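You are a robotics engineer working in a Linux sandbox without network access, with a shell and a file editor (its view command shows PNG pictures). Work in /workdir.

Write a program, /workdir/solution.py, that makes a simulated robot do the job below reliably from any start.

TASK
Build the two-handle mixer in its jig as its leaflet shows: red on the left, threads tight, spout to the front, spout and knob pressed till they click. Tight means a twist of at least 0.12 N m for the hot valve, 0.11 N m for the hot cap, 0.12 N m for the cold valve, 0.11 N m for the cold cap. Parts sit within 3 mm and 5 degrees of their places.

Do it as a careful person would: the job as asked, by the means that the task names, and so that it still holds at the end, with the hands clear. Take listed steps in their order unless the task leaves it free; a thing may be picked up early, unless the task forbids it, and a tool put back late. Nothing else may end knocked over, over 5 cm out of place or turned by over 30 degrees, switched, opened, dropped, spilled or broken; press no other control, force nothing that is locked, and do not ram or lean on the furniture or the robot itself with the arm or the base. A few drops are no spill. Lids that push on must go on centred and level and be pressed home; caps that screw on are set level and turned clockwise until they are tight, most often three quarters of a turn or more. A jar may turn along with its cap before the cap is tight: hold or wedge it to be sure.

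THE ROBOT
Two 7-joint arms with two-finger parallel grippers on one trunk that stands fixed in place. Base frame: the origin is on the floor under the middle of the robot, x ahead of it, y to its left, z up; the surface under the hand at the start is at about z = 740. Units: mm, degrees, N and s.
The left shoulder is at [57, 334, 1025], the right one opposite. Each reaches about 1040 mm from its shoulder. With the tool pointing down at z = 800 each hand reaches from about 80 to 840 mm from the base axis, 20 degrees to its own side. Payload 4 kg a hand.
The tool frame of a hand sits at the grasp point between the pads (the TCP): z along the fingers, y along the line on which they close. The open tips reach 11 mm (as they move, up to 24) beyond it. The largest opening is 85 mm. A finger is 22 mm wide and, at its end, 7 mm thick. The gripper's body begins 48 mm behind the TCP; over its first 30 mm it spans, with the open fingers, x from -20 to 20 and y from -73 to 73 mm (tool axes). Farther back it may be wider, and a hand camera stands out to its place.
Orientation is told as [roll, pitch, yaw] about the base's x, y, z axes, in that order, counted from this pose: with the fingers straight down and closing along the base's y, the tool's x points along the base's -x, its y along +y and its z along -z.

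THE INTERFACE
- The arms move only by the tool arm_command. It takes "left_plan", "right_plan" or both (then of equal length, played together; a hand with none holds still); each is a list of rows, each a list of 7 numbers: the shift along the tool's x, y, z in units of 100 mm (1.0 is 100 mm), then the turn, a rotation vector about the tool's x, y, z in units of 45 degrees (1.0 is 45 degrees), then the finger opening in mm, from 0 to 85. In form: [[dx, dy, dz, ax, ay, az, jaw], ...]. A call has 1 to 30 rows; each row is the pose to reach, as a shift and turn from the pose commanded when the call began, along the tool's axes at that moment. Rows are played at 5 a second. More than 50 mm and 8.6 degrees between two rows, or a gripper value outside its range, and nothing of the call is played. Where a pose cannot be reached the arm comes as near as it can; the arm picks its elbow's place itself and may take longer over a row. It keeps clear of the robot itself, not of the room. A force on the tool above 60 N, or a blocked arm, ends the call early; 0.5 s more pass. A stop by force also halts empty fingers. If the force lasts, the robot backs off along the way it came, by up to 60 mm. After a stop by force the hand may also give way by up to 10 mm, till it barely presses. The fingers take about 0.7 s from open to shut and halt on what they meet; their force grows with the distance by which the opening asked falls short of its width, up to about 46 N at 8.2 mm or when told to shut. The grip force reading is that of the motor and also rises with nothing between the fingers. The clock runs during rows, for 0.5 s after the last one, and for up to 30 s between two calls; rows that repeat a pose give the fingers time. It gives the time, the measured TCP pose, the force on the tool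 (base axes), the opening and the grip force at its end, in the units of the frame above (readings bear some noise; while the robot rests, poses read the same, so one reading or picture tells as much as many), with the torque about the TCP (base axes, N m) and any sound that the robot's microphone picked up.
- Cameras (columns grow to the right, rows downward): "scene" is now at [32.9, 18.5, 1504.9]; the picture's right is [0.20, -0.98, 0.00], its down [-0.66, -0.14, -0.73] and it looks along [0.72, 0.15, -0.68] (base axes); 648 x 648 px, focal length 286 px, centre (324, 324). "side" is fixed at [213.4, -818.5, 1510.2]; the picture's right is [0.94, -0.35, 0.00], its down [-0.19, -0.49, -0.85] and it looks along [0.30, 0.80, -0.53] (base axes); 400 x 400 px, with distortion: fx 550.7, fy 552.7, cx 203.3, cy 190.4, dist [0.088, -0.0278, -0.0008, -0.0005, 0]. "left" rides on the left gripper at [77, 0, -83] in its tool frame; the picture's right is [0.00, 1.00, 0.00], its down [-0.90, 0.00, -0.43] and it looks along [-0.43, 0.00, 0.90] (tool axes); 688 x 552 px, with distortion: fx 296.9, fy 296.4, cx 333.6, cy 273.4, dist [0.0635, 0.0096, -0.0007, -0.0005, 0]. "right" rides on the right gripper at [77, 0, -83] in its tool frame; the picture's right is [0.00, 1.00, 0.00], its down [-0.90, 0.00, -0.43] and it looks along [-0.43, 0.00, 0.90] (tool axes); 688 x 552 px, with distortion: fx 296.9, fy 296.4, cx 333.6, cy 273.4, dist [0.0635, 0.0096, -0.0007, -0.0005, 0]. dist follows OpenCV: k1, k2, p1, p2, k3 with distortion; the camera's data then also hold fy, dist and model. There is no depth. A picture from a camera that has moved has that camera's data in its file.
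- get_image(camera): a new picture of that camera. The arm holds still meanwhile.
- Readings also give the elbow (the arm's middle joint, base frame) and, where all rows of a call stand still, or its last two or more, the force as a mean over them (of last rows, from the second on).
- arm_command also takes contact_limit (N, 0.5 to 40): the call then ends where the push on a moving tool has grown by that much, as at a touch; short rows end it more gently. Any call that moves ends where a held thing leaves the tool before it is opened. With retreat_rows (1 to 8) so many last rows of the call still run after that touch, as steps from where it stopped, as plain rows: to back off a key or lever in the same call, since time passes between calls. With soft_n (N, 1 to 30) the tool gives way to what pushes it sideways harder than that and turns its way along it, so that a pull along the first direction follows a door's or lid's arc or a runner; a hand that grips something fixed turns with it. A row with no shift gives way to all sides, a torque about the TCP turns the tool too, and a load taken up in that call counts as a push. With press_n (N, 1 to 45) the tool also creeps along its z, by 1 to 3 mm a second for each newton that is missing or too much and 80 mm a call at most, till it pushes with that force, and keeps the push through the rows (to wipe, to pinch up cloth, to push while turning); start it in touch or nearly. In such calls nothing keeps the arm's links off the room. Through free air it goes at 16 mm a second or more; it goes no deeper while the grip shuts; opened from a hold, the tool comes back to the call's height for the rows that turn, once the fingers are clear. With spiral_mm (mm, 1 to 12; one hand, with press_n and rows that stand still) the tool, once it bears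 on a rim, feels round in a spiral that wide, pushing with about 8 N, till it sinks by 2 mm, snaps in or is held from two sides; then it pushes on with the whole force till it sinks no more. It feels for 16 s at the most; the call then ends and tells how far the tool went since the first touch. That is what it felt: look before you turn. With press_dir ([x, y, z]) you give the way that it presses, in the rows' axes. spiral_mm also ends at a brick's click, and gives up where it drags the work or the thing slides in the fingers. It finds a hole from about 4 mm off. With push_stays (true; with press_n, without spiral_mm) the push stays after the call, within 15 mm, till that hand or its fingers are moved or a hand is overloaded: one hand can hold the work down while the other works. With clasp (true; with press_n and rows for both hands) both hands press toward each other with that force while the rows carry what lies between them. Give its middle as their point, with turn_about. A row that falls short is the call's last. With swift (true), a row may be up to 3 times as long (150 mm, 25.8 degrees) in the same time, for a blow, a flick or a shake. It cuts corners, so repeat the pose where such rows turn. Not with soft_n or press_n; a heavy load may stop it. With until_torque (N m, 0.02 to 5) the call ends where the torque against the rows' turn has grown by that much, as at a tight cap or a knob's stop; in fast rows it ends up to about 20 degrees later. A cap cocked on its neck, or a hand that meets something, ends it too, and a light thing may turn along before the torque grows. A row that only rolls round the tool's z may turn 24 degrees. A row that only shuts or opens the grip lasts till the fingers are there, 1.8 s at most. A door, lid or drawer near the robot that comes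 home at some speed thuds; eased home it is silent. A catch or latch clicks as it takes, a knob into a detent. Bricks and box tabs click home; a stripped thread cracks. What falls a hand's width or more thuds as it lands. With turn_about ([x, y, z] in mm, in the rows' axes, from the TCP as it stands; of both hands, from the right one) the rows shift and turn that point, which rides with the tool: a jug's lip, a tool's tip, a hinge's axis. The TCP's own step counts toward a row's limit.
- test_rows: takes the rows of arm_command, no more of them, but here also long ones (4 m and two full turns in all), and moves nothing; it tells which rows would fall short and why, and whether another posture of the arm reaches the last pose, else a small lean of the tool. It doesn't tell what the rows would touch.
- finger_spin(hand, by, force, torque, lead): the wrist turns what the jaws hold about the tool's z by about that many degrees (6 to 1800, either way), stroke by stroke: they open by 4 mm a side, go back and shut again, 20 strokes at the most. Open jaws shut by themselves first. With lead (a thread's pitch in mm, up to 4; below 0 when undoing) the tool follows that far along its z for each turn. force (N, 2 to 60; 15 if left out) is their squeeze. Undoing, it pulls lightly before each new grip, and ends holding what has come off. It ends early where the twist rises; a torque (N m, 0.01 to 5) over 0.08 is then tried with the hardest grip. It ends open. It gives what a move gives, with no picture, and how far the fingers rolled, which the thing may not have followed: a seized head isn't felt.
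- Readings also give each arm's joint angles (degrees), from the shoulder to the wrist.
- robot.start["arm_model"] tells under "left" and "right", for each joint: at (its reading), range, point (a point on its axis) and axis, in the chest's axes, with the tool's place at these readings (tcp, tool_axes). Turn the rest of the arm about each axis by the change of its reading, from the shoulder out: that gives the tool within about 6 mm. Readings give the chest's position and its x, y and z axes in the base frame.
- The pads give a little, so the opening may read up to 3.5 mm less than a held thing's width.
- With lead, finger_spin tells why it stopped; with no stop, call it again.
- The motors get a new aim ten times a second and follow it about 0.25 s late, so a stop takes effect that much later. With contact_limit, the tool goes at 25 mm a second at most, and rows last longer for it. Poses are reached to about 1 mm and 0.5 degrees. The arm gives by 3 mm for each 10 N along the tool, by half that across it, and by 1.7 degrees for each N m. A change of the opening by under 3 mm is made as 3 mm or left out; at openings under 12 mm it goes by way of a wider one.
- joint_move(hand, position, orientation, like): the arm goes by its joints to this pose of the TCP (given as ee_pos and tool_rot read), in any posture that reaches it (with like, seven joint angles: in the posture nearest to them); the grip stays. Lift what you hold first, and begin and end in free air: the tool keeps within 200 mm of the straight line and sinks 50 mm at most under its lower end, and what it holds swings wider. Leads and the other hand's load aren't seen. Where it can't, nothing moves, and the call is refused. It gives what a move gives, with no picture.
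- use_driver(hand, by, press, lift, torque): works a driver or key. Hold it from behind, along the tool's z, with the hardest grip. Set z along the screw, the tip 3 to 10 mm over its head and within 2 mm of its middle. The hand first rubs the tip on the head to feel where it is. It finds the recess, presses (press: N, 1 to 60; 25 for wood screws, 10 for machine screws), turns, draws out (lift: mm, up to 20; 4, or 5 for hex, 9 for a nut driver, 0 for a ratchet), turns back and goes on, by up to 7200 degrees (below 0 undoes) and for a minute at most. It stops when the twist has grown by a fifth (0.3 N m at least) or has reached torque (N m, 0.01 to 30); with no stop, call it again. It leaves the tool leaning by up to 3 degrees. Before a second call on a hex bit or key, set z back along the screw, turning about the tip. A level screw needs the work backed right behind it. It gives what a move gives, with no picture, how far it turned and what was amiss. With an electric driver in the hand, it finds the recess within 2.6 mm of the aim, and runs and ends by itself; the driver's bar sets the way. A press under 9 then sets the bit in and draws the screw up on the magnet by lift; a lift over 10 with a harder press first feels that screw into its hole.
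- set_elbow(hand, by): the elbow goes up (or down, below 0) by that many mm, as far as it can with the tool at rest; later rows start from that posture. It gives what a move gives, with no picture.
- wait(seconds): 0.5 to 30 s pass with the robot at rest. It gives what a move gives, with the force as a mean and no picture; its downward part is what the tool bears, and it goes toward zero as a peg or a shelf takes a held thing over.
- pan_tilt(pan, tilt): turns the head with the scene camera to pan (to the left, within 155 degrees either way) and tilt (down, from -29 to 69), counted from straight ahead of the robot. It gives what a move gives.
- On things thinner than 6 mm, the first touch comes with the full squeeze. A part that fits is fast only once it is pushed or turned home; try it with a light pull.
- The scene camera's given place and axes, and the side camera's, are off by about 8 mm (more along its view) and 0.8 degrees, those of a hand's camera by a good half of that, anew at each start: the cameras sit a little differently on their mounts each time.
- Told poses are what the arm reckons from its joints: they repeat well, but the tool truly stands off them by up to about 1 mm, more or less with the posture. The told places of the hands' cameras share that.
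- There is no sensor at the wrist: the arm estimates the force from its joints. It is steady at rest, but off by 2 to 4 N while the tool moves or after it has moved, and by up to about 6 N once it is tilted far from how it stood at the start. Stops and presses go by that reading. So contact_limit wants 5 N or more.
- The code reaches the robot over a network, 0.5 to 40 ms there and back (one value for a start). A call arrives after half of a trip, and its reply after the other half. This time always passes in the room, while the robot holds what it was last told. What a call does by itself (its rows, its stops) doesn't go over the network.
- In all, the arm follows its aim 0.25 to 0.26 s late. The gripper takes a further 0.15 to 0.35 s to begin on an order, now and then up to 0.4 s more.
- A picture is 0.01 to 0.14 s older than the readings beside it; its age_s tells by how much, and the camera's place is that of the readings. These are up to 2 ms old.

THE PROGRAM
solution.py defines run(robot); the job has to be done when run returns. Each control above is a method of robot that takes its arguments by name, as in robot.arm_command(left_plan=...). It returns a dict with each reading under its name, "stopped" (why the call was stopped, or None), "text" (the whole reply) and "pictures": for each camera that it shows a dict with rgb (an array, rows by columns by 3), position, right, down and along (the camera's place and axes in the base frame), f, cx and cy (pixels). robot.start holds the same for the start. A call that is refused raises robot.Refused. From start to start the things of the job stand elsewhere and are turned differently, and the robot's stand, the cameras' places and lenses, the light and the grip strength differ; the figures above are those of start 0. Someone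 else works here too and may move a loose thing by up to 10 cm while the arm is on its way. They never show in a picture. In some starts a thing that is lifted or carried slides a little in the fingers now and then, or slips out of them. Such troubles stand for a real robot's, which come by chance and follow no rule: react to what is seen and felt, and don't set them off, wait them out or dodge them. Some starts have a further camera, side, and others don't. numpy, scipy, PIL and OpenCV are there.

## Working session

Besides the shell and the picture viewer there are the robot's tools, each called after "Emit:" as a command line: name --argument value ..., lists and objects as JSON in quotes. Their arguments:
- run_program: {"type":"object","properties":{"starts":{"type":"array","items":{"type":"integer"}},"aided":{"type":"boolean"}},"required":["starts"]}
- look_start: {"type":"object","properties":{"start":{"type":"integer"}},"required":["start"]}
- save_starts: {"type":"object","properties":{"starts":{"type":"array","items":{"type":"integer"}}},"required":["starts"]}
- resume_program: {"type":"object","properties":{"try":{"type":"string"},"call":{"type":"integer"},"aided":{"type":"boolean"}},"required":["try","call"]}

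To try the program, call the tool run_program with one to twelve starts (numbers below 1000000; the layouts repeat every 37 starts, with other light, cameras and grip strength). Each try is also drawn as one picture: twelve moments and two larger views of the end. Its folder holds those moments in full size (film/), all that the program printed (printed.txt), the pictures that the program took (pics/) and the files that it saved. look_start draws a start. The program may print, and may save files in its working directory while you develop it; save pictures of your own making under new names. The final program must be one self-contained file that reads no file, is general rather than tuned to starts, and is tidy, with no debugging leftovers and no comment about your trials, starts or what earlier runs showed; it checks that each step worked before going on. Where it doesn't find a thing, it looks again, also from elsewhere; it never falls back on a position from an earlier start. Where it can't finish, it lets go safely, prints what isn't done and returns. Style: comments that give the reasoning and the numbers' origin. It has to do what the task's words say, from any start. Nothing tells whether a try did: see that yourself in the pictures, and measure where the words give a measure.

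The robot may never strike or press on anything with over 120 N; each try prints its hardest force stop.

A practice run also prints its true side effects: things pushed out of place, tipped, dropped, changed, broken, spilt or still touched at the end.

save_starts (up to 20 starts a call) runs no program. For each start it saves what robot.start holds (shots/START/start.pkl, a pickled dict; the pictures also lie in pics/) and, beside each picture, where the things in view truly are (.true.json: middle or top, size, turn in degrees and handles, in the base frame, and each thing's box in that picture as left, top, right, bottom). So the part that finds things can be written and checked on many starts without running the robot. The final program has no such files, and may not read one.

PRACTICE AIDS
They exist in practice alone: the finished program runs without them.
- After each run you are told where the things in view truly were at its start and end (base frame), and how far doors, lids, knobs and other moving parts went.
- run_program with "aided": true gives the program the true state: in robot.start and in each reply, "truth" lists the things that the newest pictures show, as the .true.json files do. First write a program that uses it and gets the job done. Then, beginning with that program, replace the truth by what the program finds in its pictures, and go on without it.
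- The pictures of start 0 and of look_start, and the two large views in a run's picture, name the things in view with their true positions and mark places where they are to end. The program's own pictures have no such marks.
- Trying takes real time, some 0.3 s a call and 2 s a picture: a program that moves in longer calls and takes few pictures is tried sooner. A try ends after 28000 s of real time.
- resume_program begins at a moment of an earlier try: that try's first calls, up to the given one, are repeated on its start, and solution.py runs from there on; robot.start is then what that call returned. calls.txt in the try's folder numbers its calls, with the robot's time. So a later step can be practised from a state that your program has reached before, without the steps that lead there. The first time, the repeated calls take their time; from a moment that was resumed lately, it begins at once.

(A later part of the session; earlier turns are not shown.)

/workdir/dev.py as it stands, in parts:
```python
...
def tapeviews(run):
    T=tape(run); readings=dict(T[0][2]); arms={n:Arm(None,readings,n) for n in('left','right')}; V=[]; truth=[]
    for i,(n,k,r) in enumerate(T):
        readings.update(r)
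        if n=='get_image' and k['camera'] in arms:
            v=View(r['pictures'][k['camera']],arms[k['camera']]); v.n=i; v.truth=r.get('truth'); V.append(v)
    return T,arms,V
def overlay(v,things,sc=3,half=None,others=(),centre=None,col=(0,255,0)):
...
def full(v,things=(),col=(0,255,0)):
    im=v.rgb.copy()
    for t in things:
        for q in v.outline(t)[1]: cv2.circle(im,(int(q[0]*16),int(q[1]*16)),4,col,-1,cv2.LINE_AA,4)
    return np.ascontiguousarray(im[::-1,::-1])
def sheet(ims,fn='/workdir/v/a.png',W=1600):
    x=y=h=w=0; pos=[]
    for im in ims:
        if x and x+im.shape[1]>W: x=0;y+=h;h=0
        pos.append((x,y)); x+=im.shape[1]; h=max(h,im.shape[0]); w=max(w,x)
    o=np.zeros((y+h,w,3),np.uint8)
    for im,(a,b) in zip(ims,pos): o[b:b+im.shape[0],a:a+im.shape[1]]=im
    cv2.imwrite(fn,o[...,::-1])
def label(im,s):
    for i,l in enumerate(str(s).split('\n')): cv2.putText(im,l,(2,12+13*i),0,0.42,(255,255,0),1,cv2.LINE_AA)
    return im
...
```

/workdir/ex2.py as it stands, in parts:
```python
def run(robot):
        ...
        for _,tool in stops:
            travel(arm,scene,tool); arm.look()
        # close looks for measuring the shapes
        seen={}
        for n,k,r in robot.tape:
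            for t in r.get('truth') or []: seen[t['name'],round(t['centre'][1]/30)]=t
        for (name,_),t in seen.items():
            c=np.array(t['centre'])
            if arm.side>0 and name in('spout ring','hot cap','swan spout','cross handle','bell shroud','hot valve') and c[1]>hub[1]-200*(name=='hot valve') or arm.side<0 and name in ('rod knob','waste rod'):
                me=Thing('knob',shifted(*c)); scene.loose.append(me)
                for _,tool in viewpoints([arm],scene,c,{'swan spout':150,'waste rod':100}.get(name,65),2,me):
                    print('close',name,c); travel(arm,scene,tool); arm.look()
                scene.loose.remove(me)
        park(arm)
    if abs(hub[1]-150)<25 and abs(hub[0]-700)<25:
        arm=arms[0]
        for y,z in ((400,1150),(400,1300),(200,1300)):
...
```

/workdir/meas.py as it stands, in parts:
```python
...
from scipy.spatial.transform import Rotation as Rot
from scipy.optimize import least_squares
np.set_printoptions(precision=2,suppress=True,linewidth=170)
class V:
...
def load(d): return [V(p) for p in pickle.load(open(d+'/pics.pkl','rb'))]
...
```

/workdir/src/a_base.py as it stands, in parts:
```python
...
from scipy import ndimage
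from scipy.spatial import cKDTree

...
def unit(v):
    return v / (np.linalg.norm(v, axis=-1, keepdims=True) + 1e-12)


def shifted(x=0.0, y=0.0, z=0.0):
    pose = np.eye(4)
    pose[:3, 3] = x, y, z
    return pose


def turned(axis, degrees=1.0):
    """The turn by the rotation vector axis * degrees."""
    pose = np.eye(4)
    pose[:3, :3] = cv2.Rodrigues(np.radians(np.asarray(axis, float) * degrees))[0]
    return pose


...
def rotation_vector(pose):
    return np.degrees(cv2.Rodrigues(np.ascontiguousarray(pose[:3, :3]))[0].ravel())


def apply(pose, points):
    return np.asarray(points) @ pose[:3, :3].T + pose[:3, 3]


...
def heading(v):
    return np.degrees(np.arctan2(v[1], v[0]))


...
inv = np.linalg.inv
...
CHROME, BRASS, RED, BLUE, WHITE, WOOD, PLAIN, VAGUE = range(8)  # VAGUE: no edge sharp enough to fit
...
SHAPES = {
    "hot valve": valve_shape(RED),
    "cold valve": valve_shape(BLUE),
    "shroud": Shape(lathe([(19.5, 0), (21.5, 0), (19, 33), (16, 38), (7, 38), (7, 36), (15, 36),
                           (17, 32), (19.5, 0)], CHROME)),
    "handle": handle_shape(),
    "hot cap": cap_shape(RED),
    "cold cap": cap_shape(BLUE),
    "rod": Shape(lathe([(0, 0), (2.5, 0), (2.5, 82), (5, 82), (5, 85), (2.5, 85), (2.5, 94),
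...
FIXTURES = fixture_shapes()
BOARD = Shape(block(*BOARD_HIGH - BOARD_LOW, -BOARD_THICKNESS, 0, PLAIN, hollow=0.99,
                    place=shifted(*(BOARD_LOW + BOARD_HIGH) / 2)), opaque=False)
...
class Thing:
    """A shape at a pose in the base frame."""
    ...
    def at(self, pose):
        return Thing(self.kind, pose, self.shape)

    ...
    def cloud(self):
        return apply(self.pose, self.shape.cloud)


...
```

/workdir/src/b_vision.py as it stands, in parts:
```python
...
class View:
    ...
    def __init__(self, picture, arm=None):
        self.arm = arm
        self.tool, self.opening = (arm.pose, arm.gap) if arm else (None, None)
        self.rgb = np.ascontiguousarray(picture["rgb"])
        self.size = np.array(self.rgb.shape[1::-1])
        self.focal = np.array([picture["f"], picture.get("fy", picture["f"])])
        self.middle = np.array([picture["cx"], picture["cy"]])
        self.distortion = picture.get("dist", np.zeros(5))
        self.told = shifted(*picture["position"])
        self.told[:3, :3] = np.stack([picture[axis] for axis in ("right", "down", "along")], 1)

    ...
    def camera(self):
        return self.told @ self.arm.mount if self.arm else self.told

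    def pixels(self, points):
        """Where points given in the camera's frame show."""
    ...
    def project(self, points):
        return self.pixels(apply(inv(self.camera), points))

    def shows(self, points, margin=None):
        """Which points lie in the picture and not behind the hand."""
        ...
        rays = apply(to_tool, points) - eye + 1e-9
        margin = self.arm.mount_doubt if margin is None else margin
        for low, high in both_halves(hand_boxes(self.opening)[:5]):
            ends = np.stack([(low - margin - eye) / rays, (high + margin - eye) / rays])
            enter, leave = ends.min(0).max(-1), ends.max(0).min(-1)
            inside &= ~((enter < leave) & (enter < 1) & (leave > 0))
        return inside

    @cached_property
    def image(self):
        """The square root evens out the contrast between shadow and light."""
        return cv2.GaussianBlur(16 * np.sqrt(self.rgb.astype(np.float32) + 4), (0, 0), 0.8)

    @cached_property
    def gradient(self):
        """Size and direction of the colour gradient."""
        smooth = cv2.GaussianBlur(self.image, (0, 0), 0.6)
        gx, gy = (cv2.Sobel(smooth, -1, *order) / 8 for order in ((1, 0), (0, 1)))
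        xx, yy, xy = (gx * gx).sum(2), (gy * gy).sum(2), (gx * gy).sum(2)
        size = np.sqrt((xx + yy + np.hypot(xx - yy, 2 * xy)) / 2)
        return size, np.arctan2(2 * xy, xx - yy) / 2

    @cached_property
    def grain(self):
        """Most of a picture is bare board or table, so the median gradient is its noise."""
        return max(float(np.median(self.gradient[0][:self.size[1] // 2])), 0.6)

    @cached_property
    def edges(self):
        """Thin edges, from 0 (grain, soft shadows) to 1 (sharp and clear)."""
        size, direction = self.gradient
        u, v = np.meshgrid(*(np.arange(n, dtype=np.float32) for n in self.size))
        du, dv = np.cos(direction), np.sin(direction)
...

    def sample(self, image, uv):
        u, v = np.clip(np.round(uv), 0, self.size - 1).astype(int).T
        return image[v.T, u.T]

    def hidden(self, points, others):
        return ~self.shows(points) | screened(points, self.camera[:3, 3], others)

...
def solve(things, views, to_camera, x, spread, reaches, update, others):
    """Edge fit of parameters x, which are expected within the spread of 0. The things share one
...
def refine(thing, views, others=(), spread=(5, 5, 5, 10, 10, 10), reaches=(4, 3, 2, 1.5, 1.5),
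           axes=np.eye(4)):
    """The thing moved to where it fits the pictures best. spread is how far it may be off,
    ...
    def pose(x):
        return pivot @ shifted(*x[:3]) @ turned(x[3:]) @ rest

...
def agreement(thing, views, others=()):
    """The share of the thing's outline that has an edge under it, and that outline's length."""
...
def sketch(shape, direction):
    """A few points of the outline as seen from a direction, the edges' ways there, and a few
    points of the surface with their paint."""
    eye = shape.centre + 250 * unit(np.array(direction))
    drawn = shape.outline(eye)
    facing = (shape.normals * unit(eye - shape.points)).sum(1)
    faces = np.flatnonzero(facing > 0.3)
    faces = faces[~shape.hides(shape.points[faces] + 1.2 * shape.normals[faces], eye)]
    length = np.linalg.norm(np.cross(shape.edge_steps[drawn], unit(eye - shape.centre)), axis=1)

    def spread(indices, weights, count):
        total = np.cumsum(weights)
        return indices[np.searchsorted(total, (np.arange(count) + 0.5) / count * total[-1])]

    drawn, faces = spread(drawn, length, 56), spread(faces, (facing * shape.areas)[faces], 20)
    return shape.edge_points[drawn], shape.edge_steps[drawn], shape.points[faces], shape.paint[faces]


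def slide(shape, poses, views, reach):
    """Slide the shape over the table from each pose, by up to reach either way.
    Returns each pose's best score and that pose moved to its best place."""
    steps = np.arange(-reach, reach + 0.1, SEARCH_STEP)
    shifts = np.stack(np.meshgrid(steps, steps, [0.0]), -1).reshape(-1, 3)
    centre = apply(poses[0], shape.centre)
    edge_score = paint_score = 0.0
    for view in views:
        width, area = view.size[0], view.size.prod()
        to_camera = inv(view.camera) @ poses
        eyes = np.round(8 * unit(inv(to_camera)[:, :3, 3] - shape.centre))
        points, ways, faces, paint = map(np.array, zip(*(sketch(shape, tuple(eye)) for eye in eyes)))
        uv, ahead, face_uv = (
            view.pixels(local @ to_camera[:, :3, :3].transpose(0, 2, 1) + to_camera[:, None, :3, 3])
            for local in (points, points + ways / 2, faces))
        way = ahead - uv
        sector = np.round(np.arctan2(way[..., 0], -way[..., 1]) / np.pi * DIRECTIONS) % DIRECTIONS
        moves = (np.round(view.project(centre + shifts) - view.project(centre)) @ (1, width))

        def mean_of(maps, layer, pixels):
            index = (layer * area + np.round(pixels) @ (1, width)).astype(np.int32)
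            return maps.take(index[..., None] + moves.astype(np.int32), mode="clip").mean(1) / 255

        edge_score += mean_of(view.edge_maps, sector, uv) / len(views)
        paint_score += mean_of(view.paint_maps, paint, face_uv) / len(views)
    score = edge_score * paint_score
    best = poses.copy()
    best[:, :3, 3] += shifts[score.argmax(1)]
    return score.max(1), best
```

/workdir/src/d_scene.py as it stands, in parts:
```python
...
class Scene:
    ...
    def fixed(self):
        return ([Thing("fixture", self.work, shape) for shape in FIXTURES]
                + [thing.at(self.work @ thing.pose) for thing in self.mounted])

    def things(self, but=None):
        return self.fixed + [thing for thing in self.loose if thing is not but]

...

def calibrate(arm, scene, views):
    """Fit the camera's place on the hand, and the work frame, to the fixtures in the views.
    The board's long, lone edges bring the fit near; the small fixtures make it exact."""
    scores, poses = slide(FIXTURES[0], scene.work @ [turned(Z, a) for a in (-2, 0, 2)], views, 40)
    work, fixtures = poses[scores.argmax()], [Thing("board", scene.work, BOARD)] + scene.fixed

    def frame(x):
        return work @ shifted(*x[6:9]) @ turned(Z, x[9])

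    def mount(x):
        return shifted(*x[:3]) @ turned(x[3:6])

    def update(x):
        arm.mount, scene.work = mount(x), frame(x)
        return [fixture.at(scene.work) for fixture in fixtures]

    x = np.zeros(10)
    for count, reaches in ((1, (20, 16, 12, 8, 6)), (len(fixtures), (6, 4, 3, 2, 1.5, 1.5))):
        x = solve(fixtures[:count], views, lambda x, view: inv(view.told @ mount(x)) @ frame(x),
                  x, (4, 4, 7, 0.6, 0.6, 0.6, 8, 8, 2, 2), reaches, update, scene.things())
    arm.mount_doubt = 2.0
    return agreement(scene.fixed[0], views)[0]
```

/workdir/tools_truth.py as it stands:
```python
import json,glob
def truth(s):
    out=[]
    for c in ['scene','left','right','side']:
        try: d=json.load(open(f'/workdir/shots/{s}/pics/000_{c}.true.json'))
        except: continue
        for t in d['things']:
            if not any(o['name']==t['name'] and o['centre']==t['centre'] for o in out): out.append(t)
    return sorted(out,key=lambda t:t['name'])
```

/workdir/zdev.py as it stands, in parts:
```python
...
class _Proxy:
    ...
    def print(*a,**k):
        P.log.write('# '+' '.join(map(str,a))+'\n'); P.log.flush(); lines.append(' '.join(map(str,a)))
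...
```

```bash
cd /workdir; python - <<'E'
s=open('/workdir/src/d_scene.py').read()
a=s.index("def calibrate")
s=s[:a]+'''def calibrate(arm, scene, views):
    """Fit the camera's place on the hand, and the work frame, to the fixtures in the views.
    The body is first found in each view by itself. Returns how well it fits in the end."""
    work, body = scene.work, FIXTURES[0]
    marks, sightings = body.cloud[::100], []
    for view in views:
        scores, poses = slide(body, work @ [turned(Z, a) for a in range(-4, 5, 2)], [view], 40)
        found = refine(Thing("body", poses[scores.argmax()], body), [view],
                       spread=(5, 5, 8, 0.6, 0.6, 2), reaches=(6, 5, 4, 3, 2))
        sightings.append(view.project(apply(found.pose, marks)))
    spread = np.array([3, 3, 6, 0.5, 0.5, 0.5, 20, 20, 2, 2])
    fixtures = [Thing("board", work, BOARD)] + scene.fixed

    def frame(x):
        return work @ shifted(*x[6:9]) @ turned(Z, x[9])

    def mount(x):
        return shifted(*x[:3]) @ turned(x[3:6])

    def to_camera(x, view):
        return inv(view.told @ mount(x)) @ frame(x)

    def misses(x):
        return np.r_[x / spread, np.ravel([view.pixels(apply(to_camera(x, view), marks)) - seen
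                                           for view, seen in zip(views, sightings)]) / 2]

    def update(x):
        arm.mount, scene.work = mount(x), frame(x)
        return [fixture.at(scene.work) for fixture in fixtures]

    x = least_squares(misses, np.zeros(10), loss="soft_l1", x_scale=spread).x
    update(x)
    solve(fixtures, views, to_camera, x, spread, (4, 3, 3, 2, 1.5, 1.5), update, scene.things())
    arm.mount_doubt = 2.0
    return agreement(scene.fixed[0], views)[0]
'''
open('/workdir/src/d_scene.py','w').write(s)
s=open('/workdir/src/a_base.py').read().replace("from scipy.spatial","from scipy.optimize import least_squares\nfrom scipy.spatial"); open('/workdir/src/a_base.py','w').write(s)
E
cat > t6.py <<'E'
exec(open('dev.py').read())
from tools_truth import truth
out={}
for s in (1,3,5,6,7,11,13,25,26):
    T,arms,V=tapeviews(f'018_start{s}')
    hub=np.r_[np.array([t for t in truth(s) if t['name']=='cold valve'][0]['centre'][:2])+[65,140],750]
    for n,arm in arms.items():
        scene=Scene(shifted(*hub+[20,-22,0])@turned(Z,2))
        t0=time.time(); vs=[v for v in V if v.arm is arm]
        ag=calibrate(arm,scene,vs[:5])
        print(s,n[0],'work',scene.work[:3,3]-hub,round(heading(scene.work[:3,0]),2),'mount',arm.mount[:3,3],rotation_vector(arm.mount),round(ag,2),round(agreement(Thing('b',scene.work,BOARD),vs)[0],2),round(time.time()-t0,1))
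        out[s,n]=arm.mount; out[s,n,'work']=scene.work
        # all views, with lens terms
        m0,w0=arm.mount,scene.work; F=[Thing("board", w0, BOARD)] + scene.fixed; f0=vs[0].focal.copy(); c0=vs[0].middle.copy(); d0=np.array(vs[0].distortion)
        def lens(x):
            for v in vs: v.focal=f0*(1+x[10]/100); v.middle=c0+x[11:13]; v.distortion=d0+[x[13]/100,0,0,0,0]
        def tc(x,v): lens(x); return inv(v.told@m0@shifted(*x[:3])@turned(x[3:6]))@w0@shifted(*x[6:9])@turned(Z,x[9])
        def up(x): lens(x); arm.mount=m0@shifted(*x[:3])@turned(x[3:6]); scene.work=w0@shifted(*x[6:9])@turned(Z,x[9]); return [f.at(scene.work) for f in F]
        x=solve(F,vs,tc,np.zeros(14),[3,3,6,.5,.5,.5,3,3,3,1,2,3,3,2],(4,3,3,2,2,1.5,1.5),up,scene.things())
        print('    all',scene.work[:3,3]-hub,round(heading(scene.work[:3,0]),2),'mount',arm.mount[:3,3],rotation_vector(arm.mount),'lens',x[10:],round(agreement(scene.fixed[0],vs[:5])[0],2),round(agreement(Thing('b',scene.work,BOARD),vs)[0],2))
pickle.dump(out,open('v/mounts.pkl','wb'))
E
python t6.py
```

```text
1 l work [-0.69  1.57  0.1 ] 0.06 mount [-3.76 -1.63 -7.51] [-0.55  0.33 -0.62] 0.64 0.57 2.1
    all [-0.08  0.97 -1.32] 0.07 mount [-3.58 -2.67 -4.83] [-0.46  0.28 -0.63] lens [-0.26  0.04 -0.7  -0.81] 0.65 0.68
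1 r work [-0.94  1.78  1.08] 0.23 mount [-5.83  4.88  6.54] [-0.09 -0.11  0.52] 0.4 0.48 1.5
    all [-1.08 -0.13 -0.61] 0.04 mount [-4.25  1.42  5.98] [-0.35 -0.15  0.51] lens [-0.11 -0.17 -0.62  0.37] 0.62 0.83
3 l work [ 0.68  0.65 -0.71] 0.36 mount [-4.38 -2.62 -4.01] [-0.7   0.59  0.44] 0.74 0.59 1.8
    all [ 0.71  0.39 -1.15] 0.09 mount [-3.69 -2.32 -2.19] [-0.51  0.25  0.65] lens [-0.39 -0.69 -0.27 -0.33] 0.73 0.69
3 r work [-1.23  0.11  1.18] -0.1 mount [-1.78  5.9   8.74] [ 0.03 -0.35 -0.44] 0.54 0.53 1.4
    all [-0.76  0.79 -0.68] 0.07 mount [-2.87  4.68 10.94] [ 0.13 -0.35 -0.56] lens [-0.05 -1.07 -1.02 -0.16] 0.54 0.71
5 l work [ 1.5   0.07 -2.53] 0.28 mount [-4.44 -0.96  4.87] [-0.71 -0.18 -0.24] 0.67 0.5 1.6
    all [ 0.7   0.36 -1.19] 0.09 mount [-4.78  0.97  5.3 ] [-0.37 -0.43 -0.02] lens [-0.79 -1.39 -1.06 -0.27] 0.59 0.61
5 r work [-0.89  0.6  -0.1 ] 0.34 mount [-0.23  1.96  3.19] [ 0.2   0.32 -0.04] 0.65 0.55 1.4
    all [-0.81  1.18 -1.19] 0.04 mount [0.59 1.05 5.28] [0.33 0.01 0.14] lens [-0.42 -0.35 -1.21 -0.12] 0.6 0.75
6 l work [ 0.13  0.79 -1.25] -0.01 mount [-3.16 -2.34 -3.85] [-0.4  -0.15  0.05] 0.56 0.58 1.6
    all [ 0.7   0.12 -2.33] 0.17 mount [-3.38 -2.59 -1.9 ] [-0.38  0.04 -0.04] lens [-0.31  0.86  0.35 -0.24] 0.55 0.67
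6 r work [-0.88 -0.32  1.83] -0.43 mount [0.63 5.92 5.78] [-0.07 -0.2   0.3 ] 0.56 0.62 1.4
    all [-0.56 -0.69  1.07] -0.13 mount [-1.7   5.57  6.33] [0.08 0.09 0.12] lens [ 0.33 -1.44 -0.43  0.63] 0.58 0.77
7 l work [ 0.48 -0.05 -1.48] 0.32 mount [-1.28 -3.05  5.23] [ 0.02  0.15 -0.55] 0.61 0.54 1.7
    all [ 0.47 -0.15 -1.68] 0.0 mount [-0.46 -2.21  7.15] [ 0.48 -0.13 -0.43] lens [-0.86 -0.4  -1.57 -0.07] 0.59 0.75
7 r work [ 0.76 -1.18  0.49] 0.06 mount [-1.27 -0.64 -1.15] [-0.05  0.21 -0.02] 0.59 0.67 1.3
    all [ 1.19 -0.64 -0.51] 0.05 mount [-1.66 -1.88  0.08] [-0.15  0.18 -0.06] lens [-0.12 -0.85 -0.27 -0.25] 0.6 0.75
11 l work [-0.2  -0.48 -1.24] -0.03 mount [-1.63 -3.05 -4.3 ] [ 0.37  0.11 -0.18] 0.73 0.71 1.6
    all [-0.11 -0.68 -0.84] 0.03 mount [-1.74 -3.26 -1.91] [ 0.58  0.08 -0.26] lens [-0.54 -0.42 -1.38 -0.38] 0.73 0.66
11 r work [ 2.33  2.57 -1.41] -2.23 mount [ 4.05 -2.54  2.26] [-0.25 -1.1   1.35] 0.38 0.32 1.3
    all [-0.17  0.73 -0.62] -0.01 mount [-0.7  -0.1  -3.82] [ 0.17  0.1  -0.1 ] lens [-0.11 -0.27 -0.58  0.06] 0.61 0.71
13 l work [-1.34 -0.11 -0.33] 0.12 mount [ 0.77 -1.55 -5.81] [-0.4  -0.06 -0.31] 0.56 0.49 1.6
    all [-0.37 -1.17 -2.87] 0.01 mount [ 0.78 -2.57 -2.79] [-0.11 -0.12 -0.13] lens [-0.5  -0.24 -0.81  0.05] 0.51 0.67
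13 r work [ 0.8   0.6  -2.65] -0.09 mount [-1.18 -4.42  1.23] [0.03 0.09 0.28] 0.58 0.62 1.3
    all [ 0.3   0.12 -0.97] 0.11 mount [-1.19 -3.11 -0.33] [0.07 0.14 0.09] lens [ 0.06  0.01 -0.5  -0.22] 0.52 0.74
25 l work [ 3.53 -0.71 -5.52] 1.21 mount [-0.42 -6.26  1.34] [-0.68  0.65 -0.68] 0.26 0.25 1.6
    all [ 2.27 -1.44 -4.02] 0.85 mount [ 0.77 -4.28 -4.19] [-1.5   0.41 -0.57] lens [-1.24  1.61  4.27  2.28] 0.39 0.35
25 r work [-2.71  0.23  0.72] -1.32 mount [ 3.98 -0.07  2.37] [-0.21 -0.25  1.44] 0.38 0.27 1.5
    all [-0.34 -0.57 -1.38] 0.03 mount [3.55 0.94 8.36] [ 0.4  -0.11  0.11] lens [-0.95 -1.05 -2.07  0.17] 0.54 0.6
26 l work [-0.54  1.49 -0.11] 0.38 mount [-1.62 -0.12  3.22] [-0.43  0.42 -0.27] 0.61 0.46 1.9
    all [-0.29  0.94 -0.96] 0.12 mount [-2.54  1.21  4.64] [-0.05  0.32  0.09] lens [-0.32 -1.3  -0.07 -0.52] 0.56 0.64
26 r work [ 0.14  1.18 -1.78] 0.25 mount [-0.12 -3.27 -7.49] [-0.21 -0.   -0.24] 0.63 0.71 1.3
    all [ 0.1   1.31 -1.6 ] 0.14 mount [ 0.31 -2.02 -6.34] [-0.05 -0.11 -0.14] lens [-0.65  0.11  0.28 -0.02] 0.6 0.79
```

```bash
cd /workdir; python - <<'E'
s=open('/workdir/src/b_vision.py').read()
s=s.replace("""self.middle = np.array([picture["cx"], picture["cy"]])""","""self.middle = np.array([picture["cx"], picture["cy"]]) - 0.5  # told from a pixel's corner""")
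open('/workdir/src/b_vision.py','w').write(s)
E
cat >> dev.py <<'E'
NAMES={'bell shroud':'shroud','cross handle':'handle','spout ring':'ring','waste rod':'rod','rod knob':'knob','swan spout':'spout','hot valve':'hot valve','cold valve':'cold valve','hot cap':'hot cap','cold cap':'cold cap'}
def alltruth(T):
    out=[]
    for n,k,r in T:
        for t in r.get('truth') or []:
            if t['name'] in NAMES and not any(o['name']==t['name'] and np.linalg.norm(np.subtract(o['centre'],t['centre']))<20 for o in out): out.append(t)
    return out
def near(V,c,n=4,dmax=450):
    vs=[v for v in V if v.shows(np.array([c],float),20).all() and np.linalg.norm(v.camera[:3,3]-c)<dmax]
    return sorted(vs,key=lambda v:np.linalg.norm(v.camera[:3,3]-c))[:n]
def fit_truth(t,V,others):
    kind=NAMES[t['name']]; sh=SHAPES[kind]; c=np.array(t['centre']); vs=near(V,c)
    if kind=='spout': P=[shifted(*c)@shifted(0,-46,-84)@turned(Z,90)@turned(Y,3)]
    elif t['tilt']<4: P=[shifted(*c)@turned(Z,t['yaw']+d)@shifted(*-sh.centre) for d in (0,30)]
    else: P=[shifted(*c)@turned(Z,a)@turned(Y,t['tilt'])@turned(Z,b)@shifted(*-sh.centre) for a in range(0,360,12) for b in ((0,30) if 'valve' in kind else (0,))]
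    P=sorted(P,key=lambda p:-agreement(Thing(kind,p),vs[:2])[0])[:4] if len(P)>4 else P
    F=[refine(Thing(kind,p),vs,others) for p in P]
    return max(F,key=lambda f:agreement(f,vs,others)[0]),vs
E
cat > t8.py <<'E'
exec(open('dev.py').read())
M=pickle.load(open('v/mounts.pkl','rb')); data=[]; poses={}
for s in (3,5,6,7,13,26):
    T,arms,V=tapeviews(f'018_start{s}')
    for n in arms: arms[n].mount=M[s,n]; arms[n].mount_doubt=2
    scene=Scene(M[s,'left','work'])
    g=apply(scene.work,np.stack(np.meshgrid(np.arange(-110,190,10),np.arange(-330,331,10),[0]),-1).reshape(-1,3))
    white={n:np.median(np.vstack([v.sample(v.rgb,v.project(g[v.shows(g)])) for v in [v for v in V if v.arm is a][:5]]),0) for n,a in arms.items()}
    things=[fit_truth(t,V,scene.fixed) for t in alltruth(T)]
    print(s,white,[(t.kind,round(agreement(t,vs,scene.fixed)[0],2)) for t,vs in things])
    for t,vs in things+[(f,V[:5]) for f in scene.fixed]:
        for v in vs:
            P=apply(t.pose,t.shape.points); N=t.shape.normals@t.pose[:3,:3].T
            ok=np.flatnonzero((N*unit(v.camera[:3,3]-P)).sum(1)>0.4); ok=ok[~v.hidden(P[ok]+1.2*N[ok],[t]+scene.fixed)]
            if len(ok)<5: continue
            ok=np.random.choice(ok,60,p=t.shape.areas[ok]/t.shape.areas[ok].sum())
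            c=(v.sample(cv2.GaussianBlur(v.rgb,(0,0),0.8),v.project(P[ok]))+3.)/(white[v.arm.name]+3)
            data.append(np.c_[c,t.shape.paint[ok]])
    for v in V[:9]:
        tb=apply(scene.work,np.c_[np.random.uniform(-220,-140,60),np.random.uniform(-300,300,60),np.full(60,-10)]); bd=g[np.random.choice(len(g),60)]
        for p,k in ((tb,8),(bd,6)):
            p=p[v.shows(p)]; data.append(np.c_[(v.sample(v.rgb,v.project(p))+3.)/(white[v.arm.name]+3),np.full(len(p),k)])
D=np.vstack(data); cols=[(200,200,200),(255,200,0),(255,0,0),(60,60,255),(255,255,255),(160,100,40),(0,200,200),(0,0,0),(0,255,0)]
im=np.zeros((700,1500,3),np.uint8)
for r,g,b,k in D[np.random.permutation(len(D))]:
    if k==7: continue
    x=np.log(r/g); y=np.log(b/g)
    cv2.circle(im,(int(300+x*300),int(250-y*300)),1,cols[int(k)],-1); cv2.circle(im,(int(1050+np.log(r/b)*200),int(350-np.log(g)*200)),1,cols[int(k)],-1)
for d in np.arange(-1,2.1,.5):
    cv2.putText(im,str(d),(int(300+d*300),690),0,.4,(255,255,0)); cv2.putText(im,str(d),(0,int(250-d*300)),0,.4,(255,255,0)); cv2.putText(im,str(d),(int(1050+d*200),690),0,.4,(255,255,0)); cv2.putText(im,str(d),(820,int(350-d*200)),0,.4,(255,255,0))
sheet([im])
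E
time python t8.py
```

```text
3 {'left': array([64., 77., 85.]), 'right': array([63., 76., 86.])} [('shroud', 0.49), ('handle', 0.38), ('shroud', 0.56), ('handle', 0.39), ('ring', 0.73), ('rod', 0.39), ('hot valve', 0.54), ('hot cap', 0.67), ('cold valve', 0.37), ('cold cap', 0.59), ('spout', 0.58), ('knob', 0.35)]
5 {'left': array([83., 92., 99.]), 'right': array([75., 85., 94.])} [('shroud', 0.59), ('handle', 0.39), ('shroud', 0.57), ('handle', 0.4), ('ring', 0.56), ('rod', 0.53), ('hot valve', 0.41), ('hot cap', 0.67), ('cold valve', 0.4), ('cold cap', 0.7), ('spout', 0.51), ('knob', 0.55)]
6 {'left': array([61., 69., 70.]), 'right': array([68., 78., 81.])} [('shroud', 0.62), ('handle', 0.33), ('shroud', 0.36), ('handle', 0.27), ('ring', 0.6), ('rod', 0.26), ('hot valve', 0.33), ('hot cap', 0.6), ('cold valve', 0.39), ('cold cap', 0.28), ('spout', 0.5), ('knob', 0.46)]
7 {'left': array([72., 83., 89.]), 'right': array([83., 91., 93.])} [('shroud', 0.5), ('handle', 0.36), ('shroud', 0.71), ('handle', 0.39), ('ring', 0.63), ('rod', 0.32), ('hot valve', 0.56), ('hot cap', 0.61), ('cold valve', 0.42), ('cold cap', 0.73), ('spout', 0.52), ('knob', 0.6)]
13 {'left': array([79., 87., 91.]), 'right': array([75., 81., 83.])} [('shroud', 0.55), ('handle', 0.33), ('shroud', 0.6), ('handle', 0.36), ('ring', 0.71), ('rod', 0.41), ('hot valve', 0.46), ('hot cap', 0.63), ('cold valve', 0.55), ('cold cap', 0.65), ('spout', 0.5), ('knob', 0.7)]
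26 {'left': array([ 87.,  96., 101.]), 'right': array([73., 88., 97.])} [('shroud', 0.54), ('handle', 0.34), ('shroud', 0.66), ('handle', 0.43), ('ring', 0.58), ('rod', 0.48), ('hot valve', 0.42), ('hot cap', 0.73), ('cold valve', 0.56), ('cold cap', 0.74), ('spout', 0.48), ('knob', 0.69)]
real	0m26.918s
user	0m24.821s
sys	0m0.636s
```

View /workdir/v/a.png

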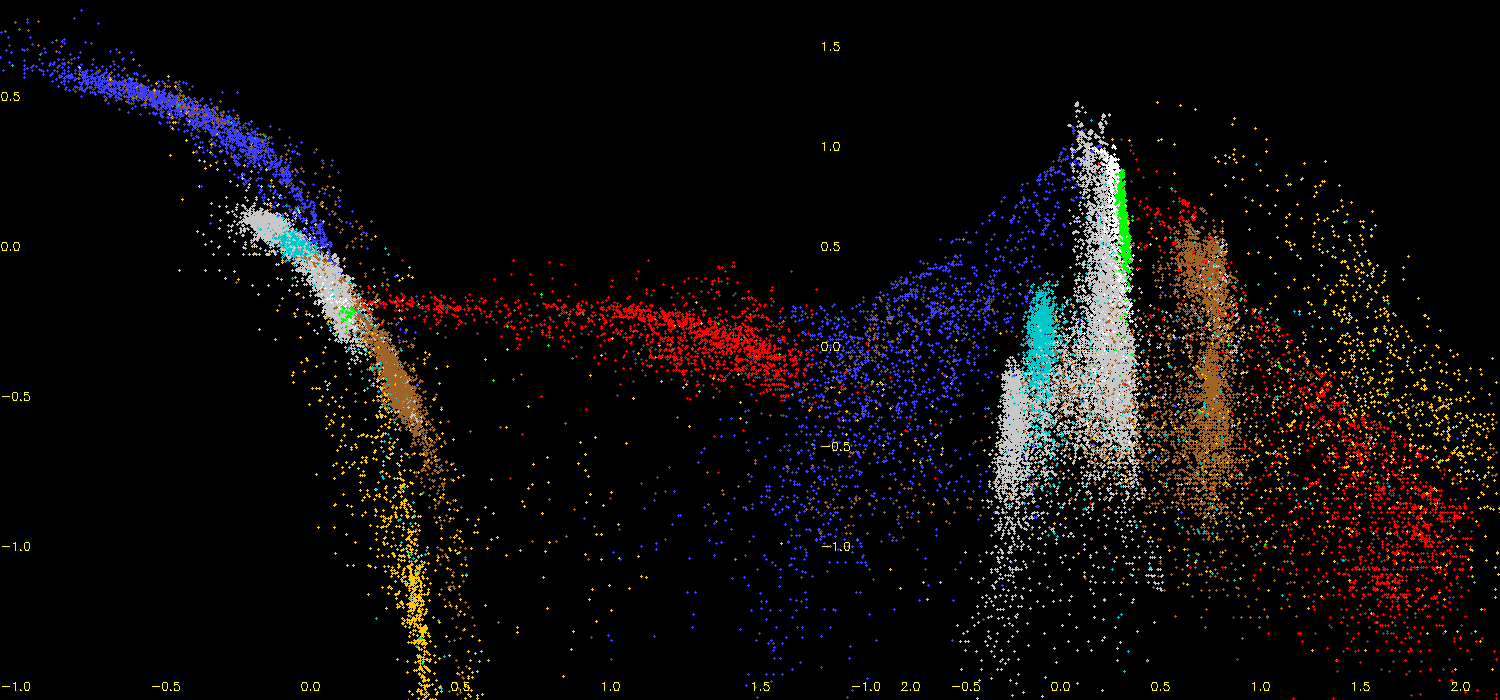

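```bash
cd /workdir; python - <<'E'
s=open('/workdir/src/b_vision.py').read()
a=s.index("    @cached_property\n    def paint_maps"); b=s.index("    def sample(self")
s=s[:a]+'''    @cached_property
    def paint_maps(self):
        """For each material, the pixels that have its colour. Colours are logarithms of red and
        blue over green, less the board's, which takes out the light's and the camera's cast.
        So measured, the table and the knob lie at (0.1, -0.2), wood at (0.3, -0.5), brass at
        (0.35, -1.2), red at (1.3, -0.3) and blue at (-0.5, 0.5); the limits lie between."""
        r, g, b = cv2.split(np.log((cv2.GaussianBlur(self.rgb, (0, 0), 0.8) + np.float32(3))
                                   / (self.arm.board_colour + 3).astype(np.float32)))
        x, y = r - g, b - g
        red = x + 0.45 * y > 0.25
        blue = (y > 0.2) | ((y > 0.03) & (y + 0.6 * x > 0.09))
        grey = ~red & ~blue & (y > -0.36)
        maps = {CHROME: grey, BRASS: ~red & (y < -0.55), RED: red, BLUE: blue,
                WHITE: grey & (y < -0.07) & (g > -0.45), WOOD: ~red & (y < -0.3) & (y > -0.8)}
        return np.array([maps[material] for material in sorted(maps)], np.uint8) * 255

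'''+s[b:]
s=s.replace("faces = np.flatnonzero(facing > 0.3)\n","faces = np.flatnonzero((facing > 0.3) & (shape.paint < PLAIN))\n")
s=s.replace("""    drawn, faces = spread(drawn, length, 56), spread(faces, (facing * shape.areas)[faces], 20)
""","""    area, paint = (facing * shape.areas)[faces], shape.paint[faces]
    drawn = spread(drawn, length, 64)
    faces = spread(faces, area / np.bincount(paint, area)[paint], 24)  # each paint counts alike
""")
s=s.replace("score = edge_score * paint_score\n","score = edge_score * paint_score ** 2\n")
open('/workdir/src/b_vision.py','w').write(s)
s=open('/workdir/src/d_scene.py').read()
s=s.replace("""    marks, sightings = body.cloud[::100], []
""","""    board = apply(work, np.mgrid[-80:160:10, -300:300:10, :1].reshape(3, -1).T)
    arm.board_colour = np.median(np.vstack(
        [view.sample(view.rgb, view.project(board[view.shows(board)])) for view in views]), 0)
    marks, sightings = body.cloud[::100], []
""")
open('/workdir/src/d_scene.py','w').write(s)
E
sed -i 's/hub+\[20,-22,0\])@turned(Z,2)/hub+[20,-22,0])@turned(Z,2)/' t6.py; python t6.py | grep -v "all"
```

```text
1 l work [-0.41  1.61  0.33] -0.34 mount [-3.74 -0.29 -6.44] [-0.06  0.17 -0.18] 0.65 0.47 1.9
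1 r work [-4.12  0.49  6.41] -0.65 mount [-1.94  8.16 -0.88] [ 0.09 -0.73  1.21] 0.45 0.41 1.5
3 l work [ 1.08  2.8  -4.55] -0.4 mount [-1.82 -5.07 -2.84] [-0.5  -0.12  0.97] 0.43 0.5 1.7
3 r work [-0.88  0.44  0.33] 0.03 mount [-2.51  5.1   9.78] [ 0.06 -0.27 -0.54] 0.57 0.62 1.3
5 l work [ 1.51  0.11 -2.53] 0.22 mount [-4.62 -1.15  5.03] [-0.66 -0.23 -0.19] 0.67 0.52 1.7
5 r work [-0.85  0.6  -0.23] 0.45 mount [-0.73  1.7   3.49] [ 0.25  0.36 -0.11] 0.65 0.53 1.3
6 l work [ 0.18  0.86 -0.78] -0.13 mount [-3.26 -2.14 -4.05] [-0.33 -0.24  0.18] 0.57 0.53 1.6
6 r work [-0.42 -0.34  1.58] -2.24 mount [2.85 5.49 7.03] [-0.01 -1.1   1.98] 0.56 0.27 1.3
7 l work [ 0.5  -0.07 -1.48] 0.24 mount [-1.18 -3.15  5.32] [ 0.08  0.04 -0.5 ] 0.61 0.57 1.7
7 r work [ 0.77 -1.23  0.6 ] 0.08 mount [-1.45 -0.76 -1.12] [-0.    0.18 -0.04] 0.59 0.67 1.3
11 l work [-0.21  0.05 -3.05] -0.2 mount [-1.11 -4.6  -2.97] [ 0.45 -0.13 -0.07] 0.62 0.61 1.6
11 r work [ 0.45  3.24 -5.8 ] -0.55 mount [ 1.73 -4.62 -1.33] [ 0.15 -0.41  0.18] 0.5 0.5 1.3
13 l work [-1.34 -0.05 -0.35] 0.07 mount [ 0.71 -1.67 -5.66] [-0.34 -0.14 -0.24] 0.56 0.5 1.6
13 r work [ 0.84  0.6  -2.58] -0.0 mount [-1.57 -4.5   1.3 ] [0.1  0.11 0.23] 0.58 0.62 1.3
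25 l work [  6.5    0.99 -11.63] 0.4 mount [-0.9  -9.25  3.55] [-0.1  0.3 -0.1] 0.31 0.21 1.6
25 r work [-0.15 -0.6  -1.74] 0.19 mount [4.22 1.34 6.81] [ 0.34 -0.15 -0.17] 0.55 0.53 1.4
26 l work [-0.29  1.06 -2.26] 0.46 mount [-1.95 -1.48  5.21] [-0.34  0.4  -0.33] 0.62 0.43 1.8
26 r work [-0.15  1.39 -0.94] 0.03 mount [ 0.59 -2.57 -8.9 ] [-0.1  -0.3  -0.07] 0.6 0.75 1.3
```

```bash
cd /workdir; cat > t7.py <<'E'
exec(open('dev.py').read())
ims=[]
for s,n,hub in ((25,'left',(700,100,750)),(1,'right',(650,0,750)),(6,'right',(600,-50,750))):
    T,arms,V=tapeviews(f'018_start{s}'); arm=arms[n]; vs=[v for v in V if v.arm is arm][:5]
    work=shifted(*np.add(hub,[20,-22,0]))@turned(Z,2); body=FIXTURES[0]
    calibrate(arm,Scene(work),vs); arm.mount=np.eye(4)
    for view in vs:
        scores, poses = slide(body, work @ [turned(Z, a) for a in range(-4, 5, 2)], [view], 40)
        t=Thing("body", poses[scores.argmax()], body)
        found = refine(t, [view], spread=(5, 5, 8, 0.6, 0.6, 2), reaches=(6, 5, 4, 3, 2))
        ims.append(label(overlay(view,[found],320,half=120),f'{t.pose[:3,3]-hub} {scores.max():.2f}\n{found.pose[:3,3]-hub} {rotation_vector(found.pose)}'))
sheet(ims)
E
python t7.py
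```

```text
(no output)
```

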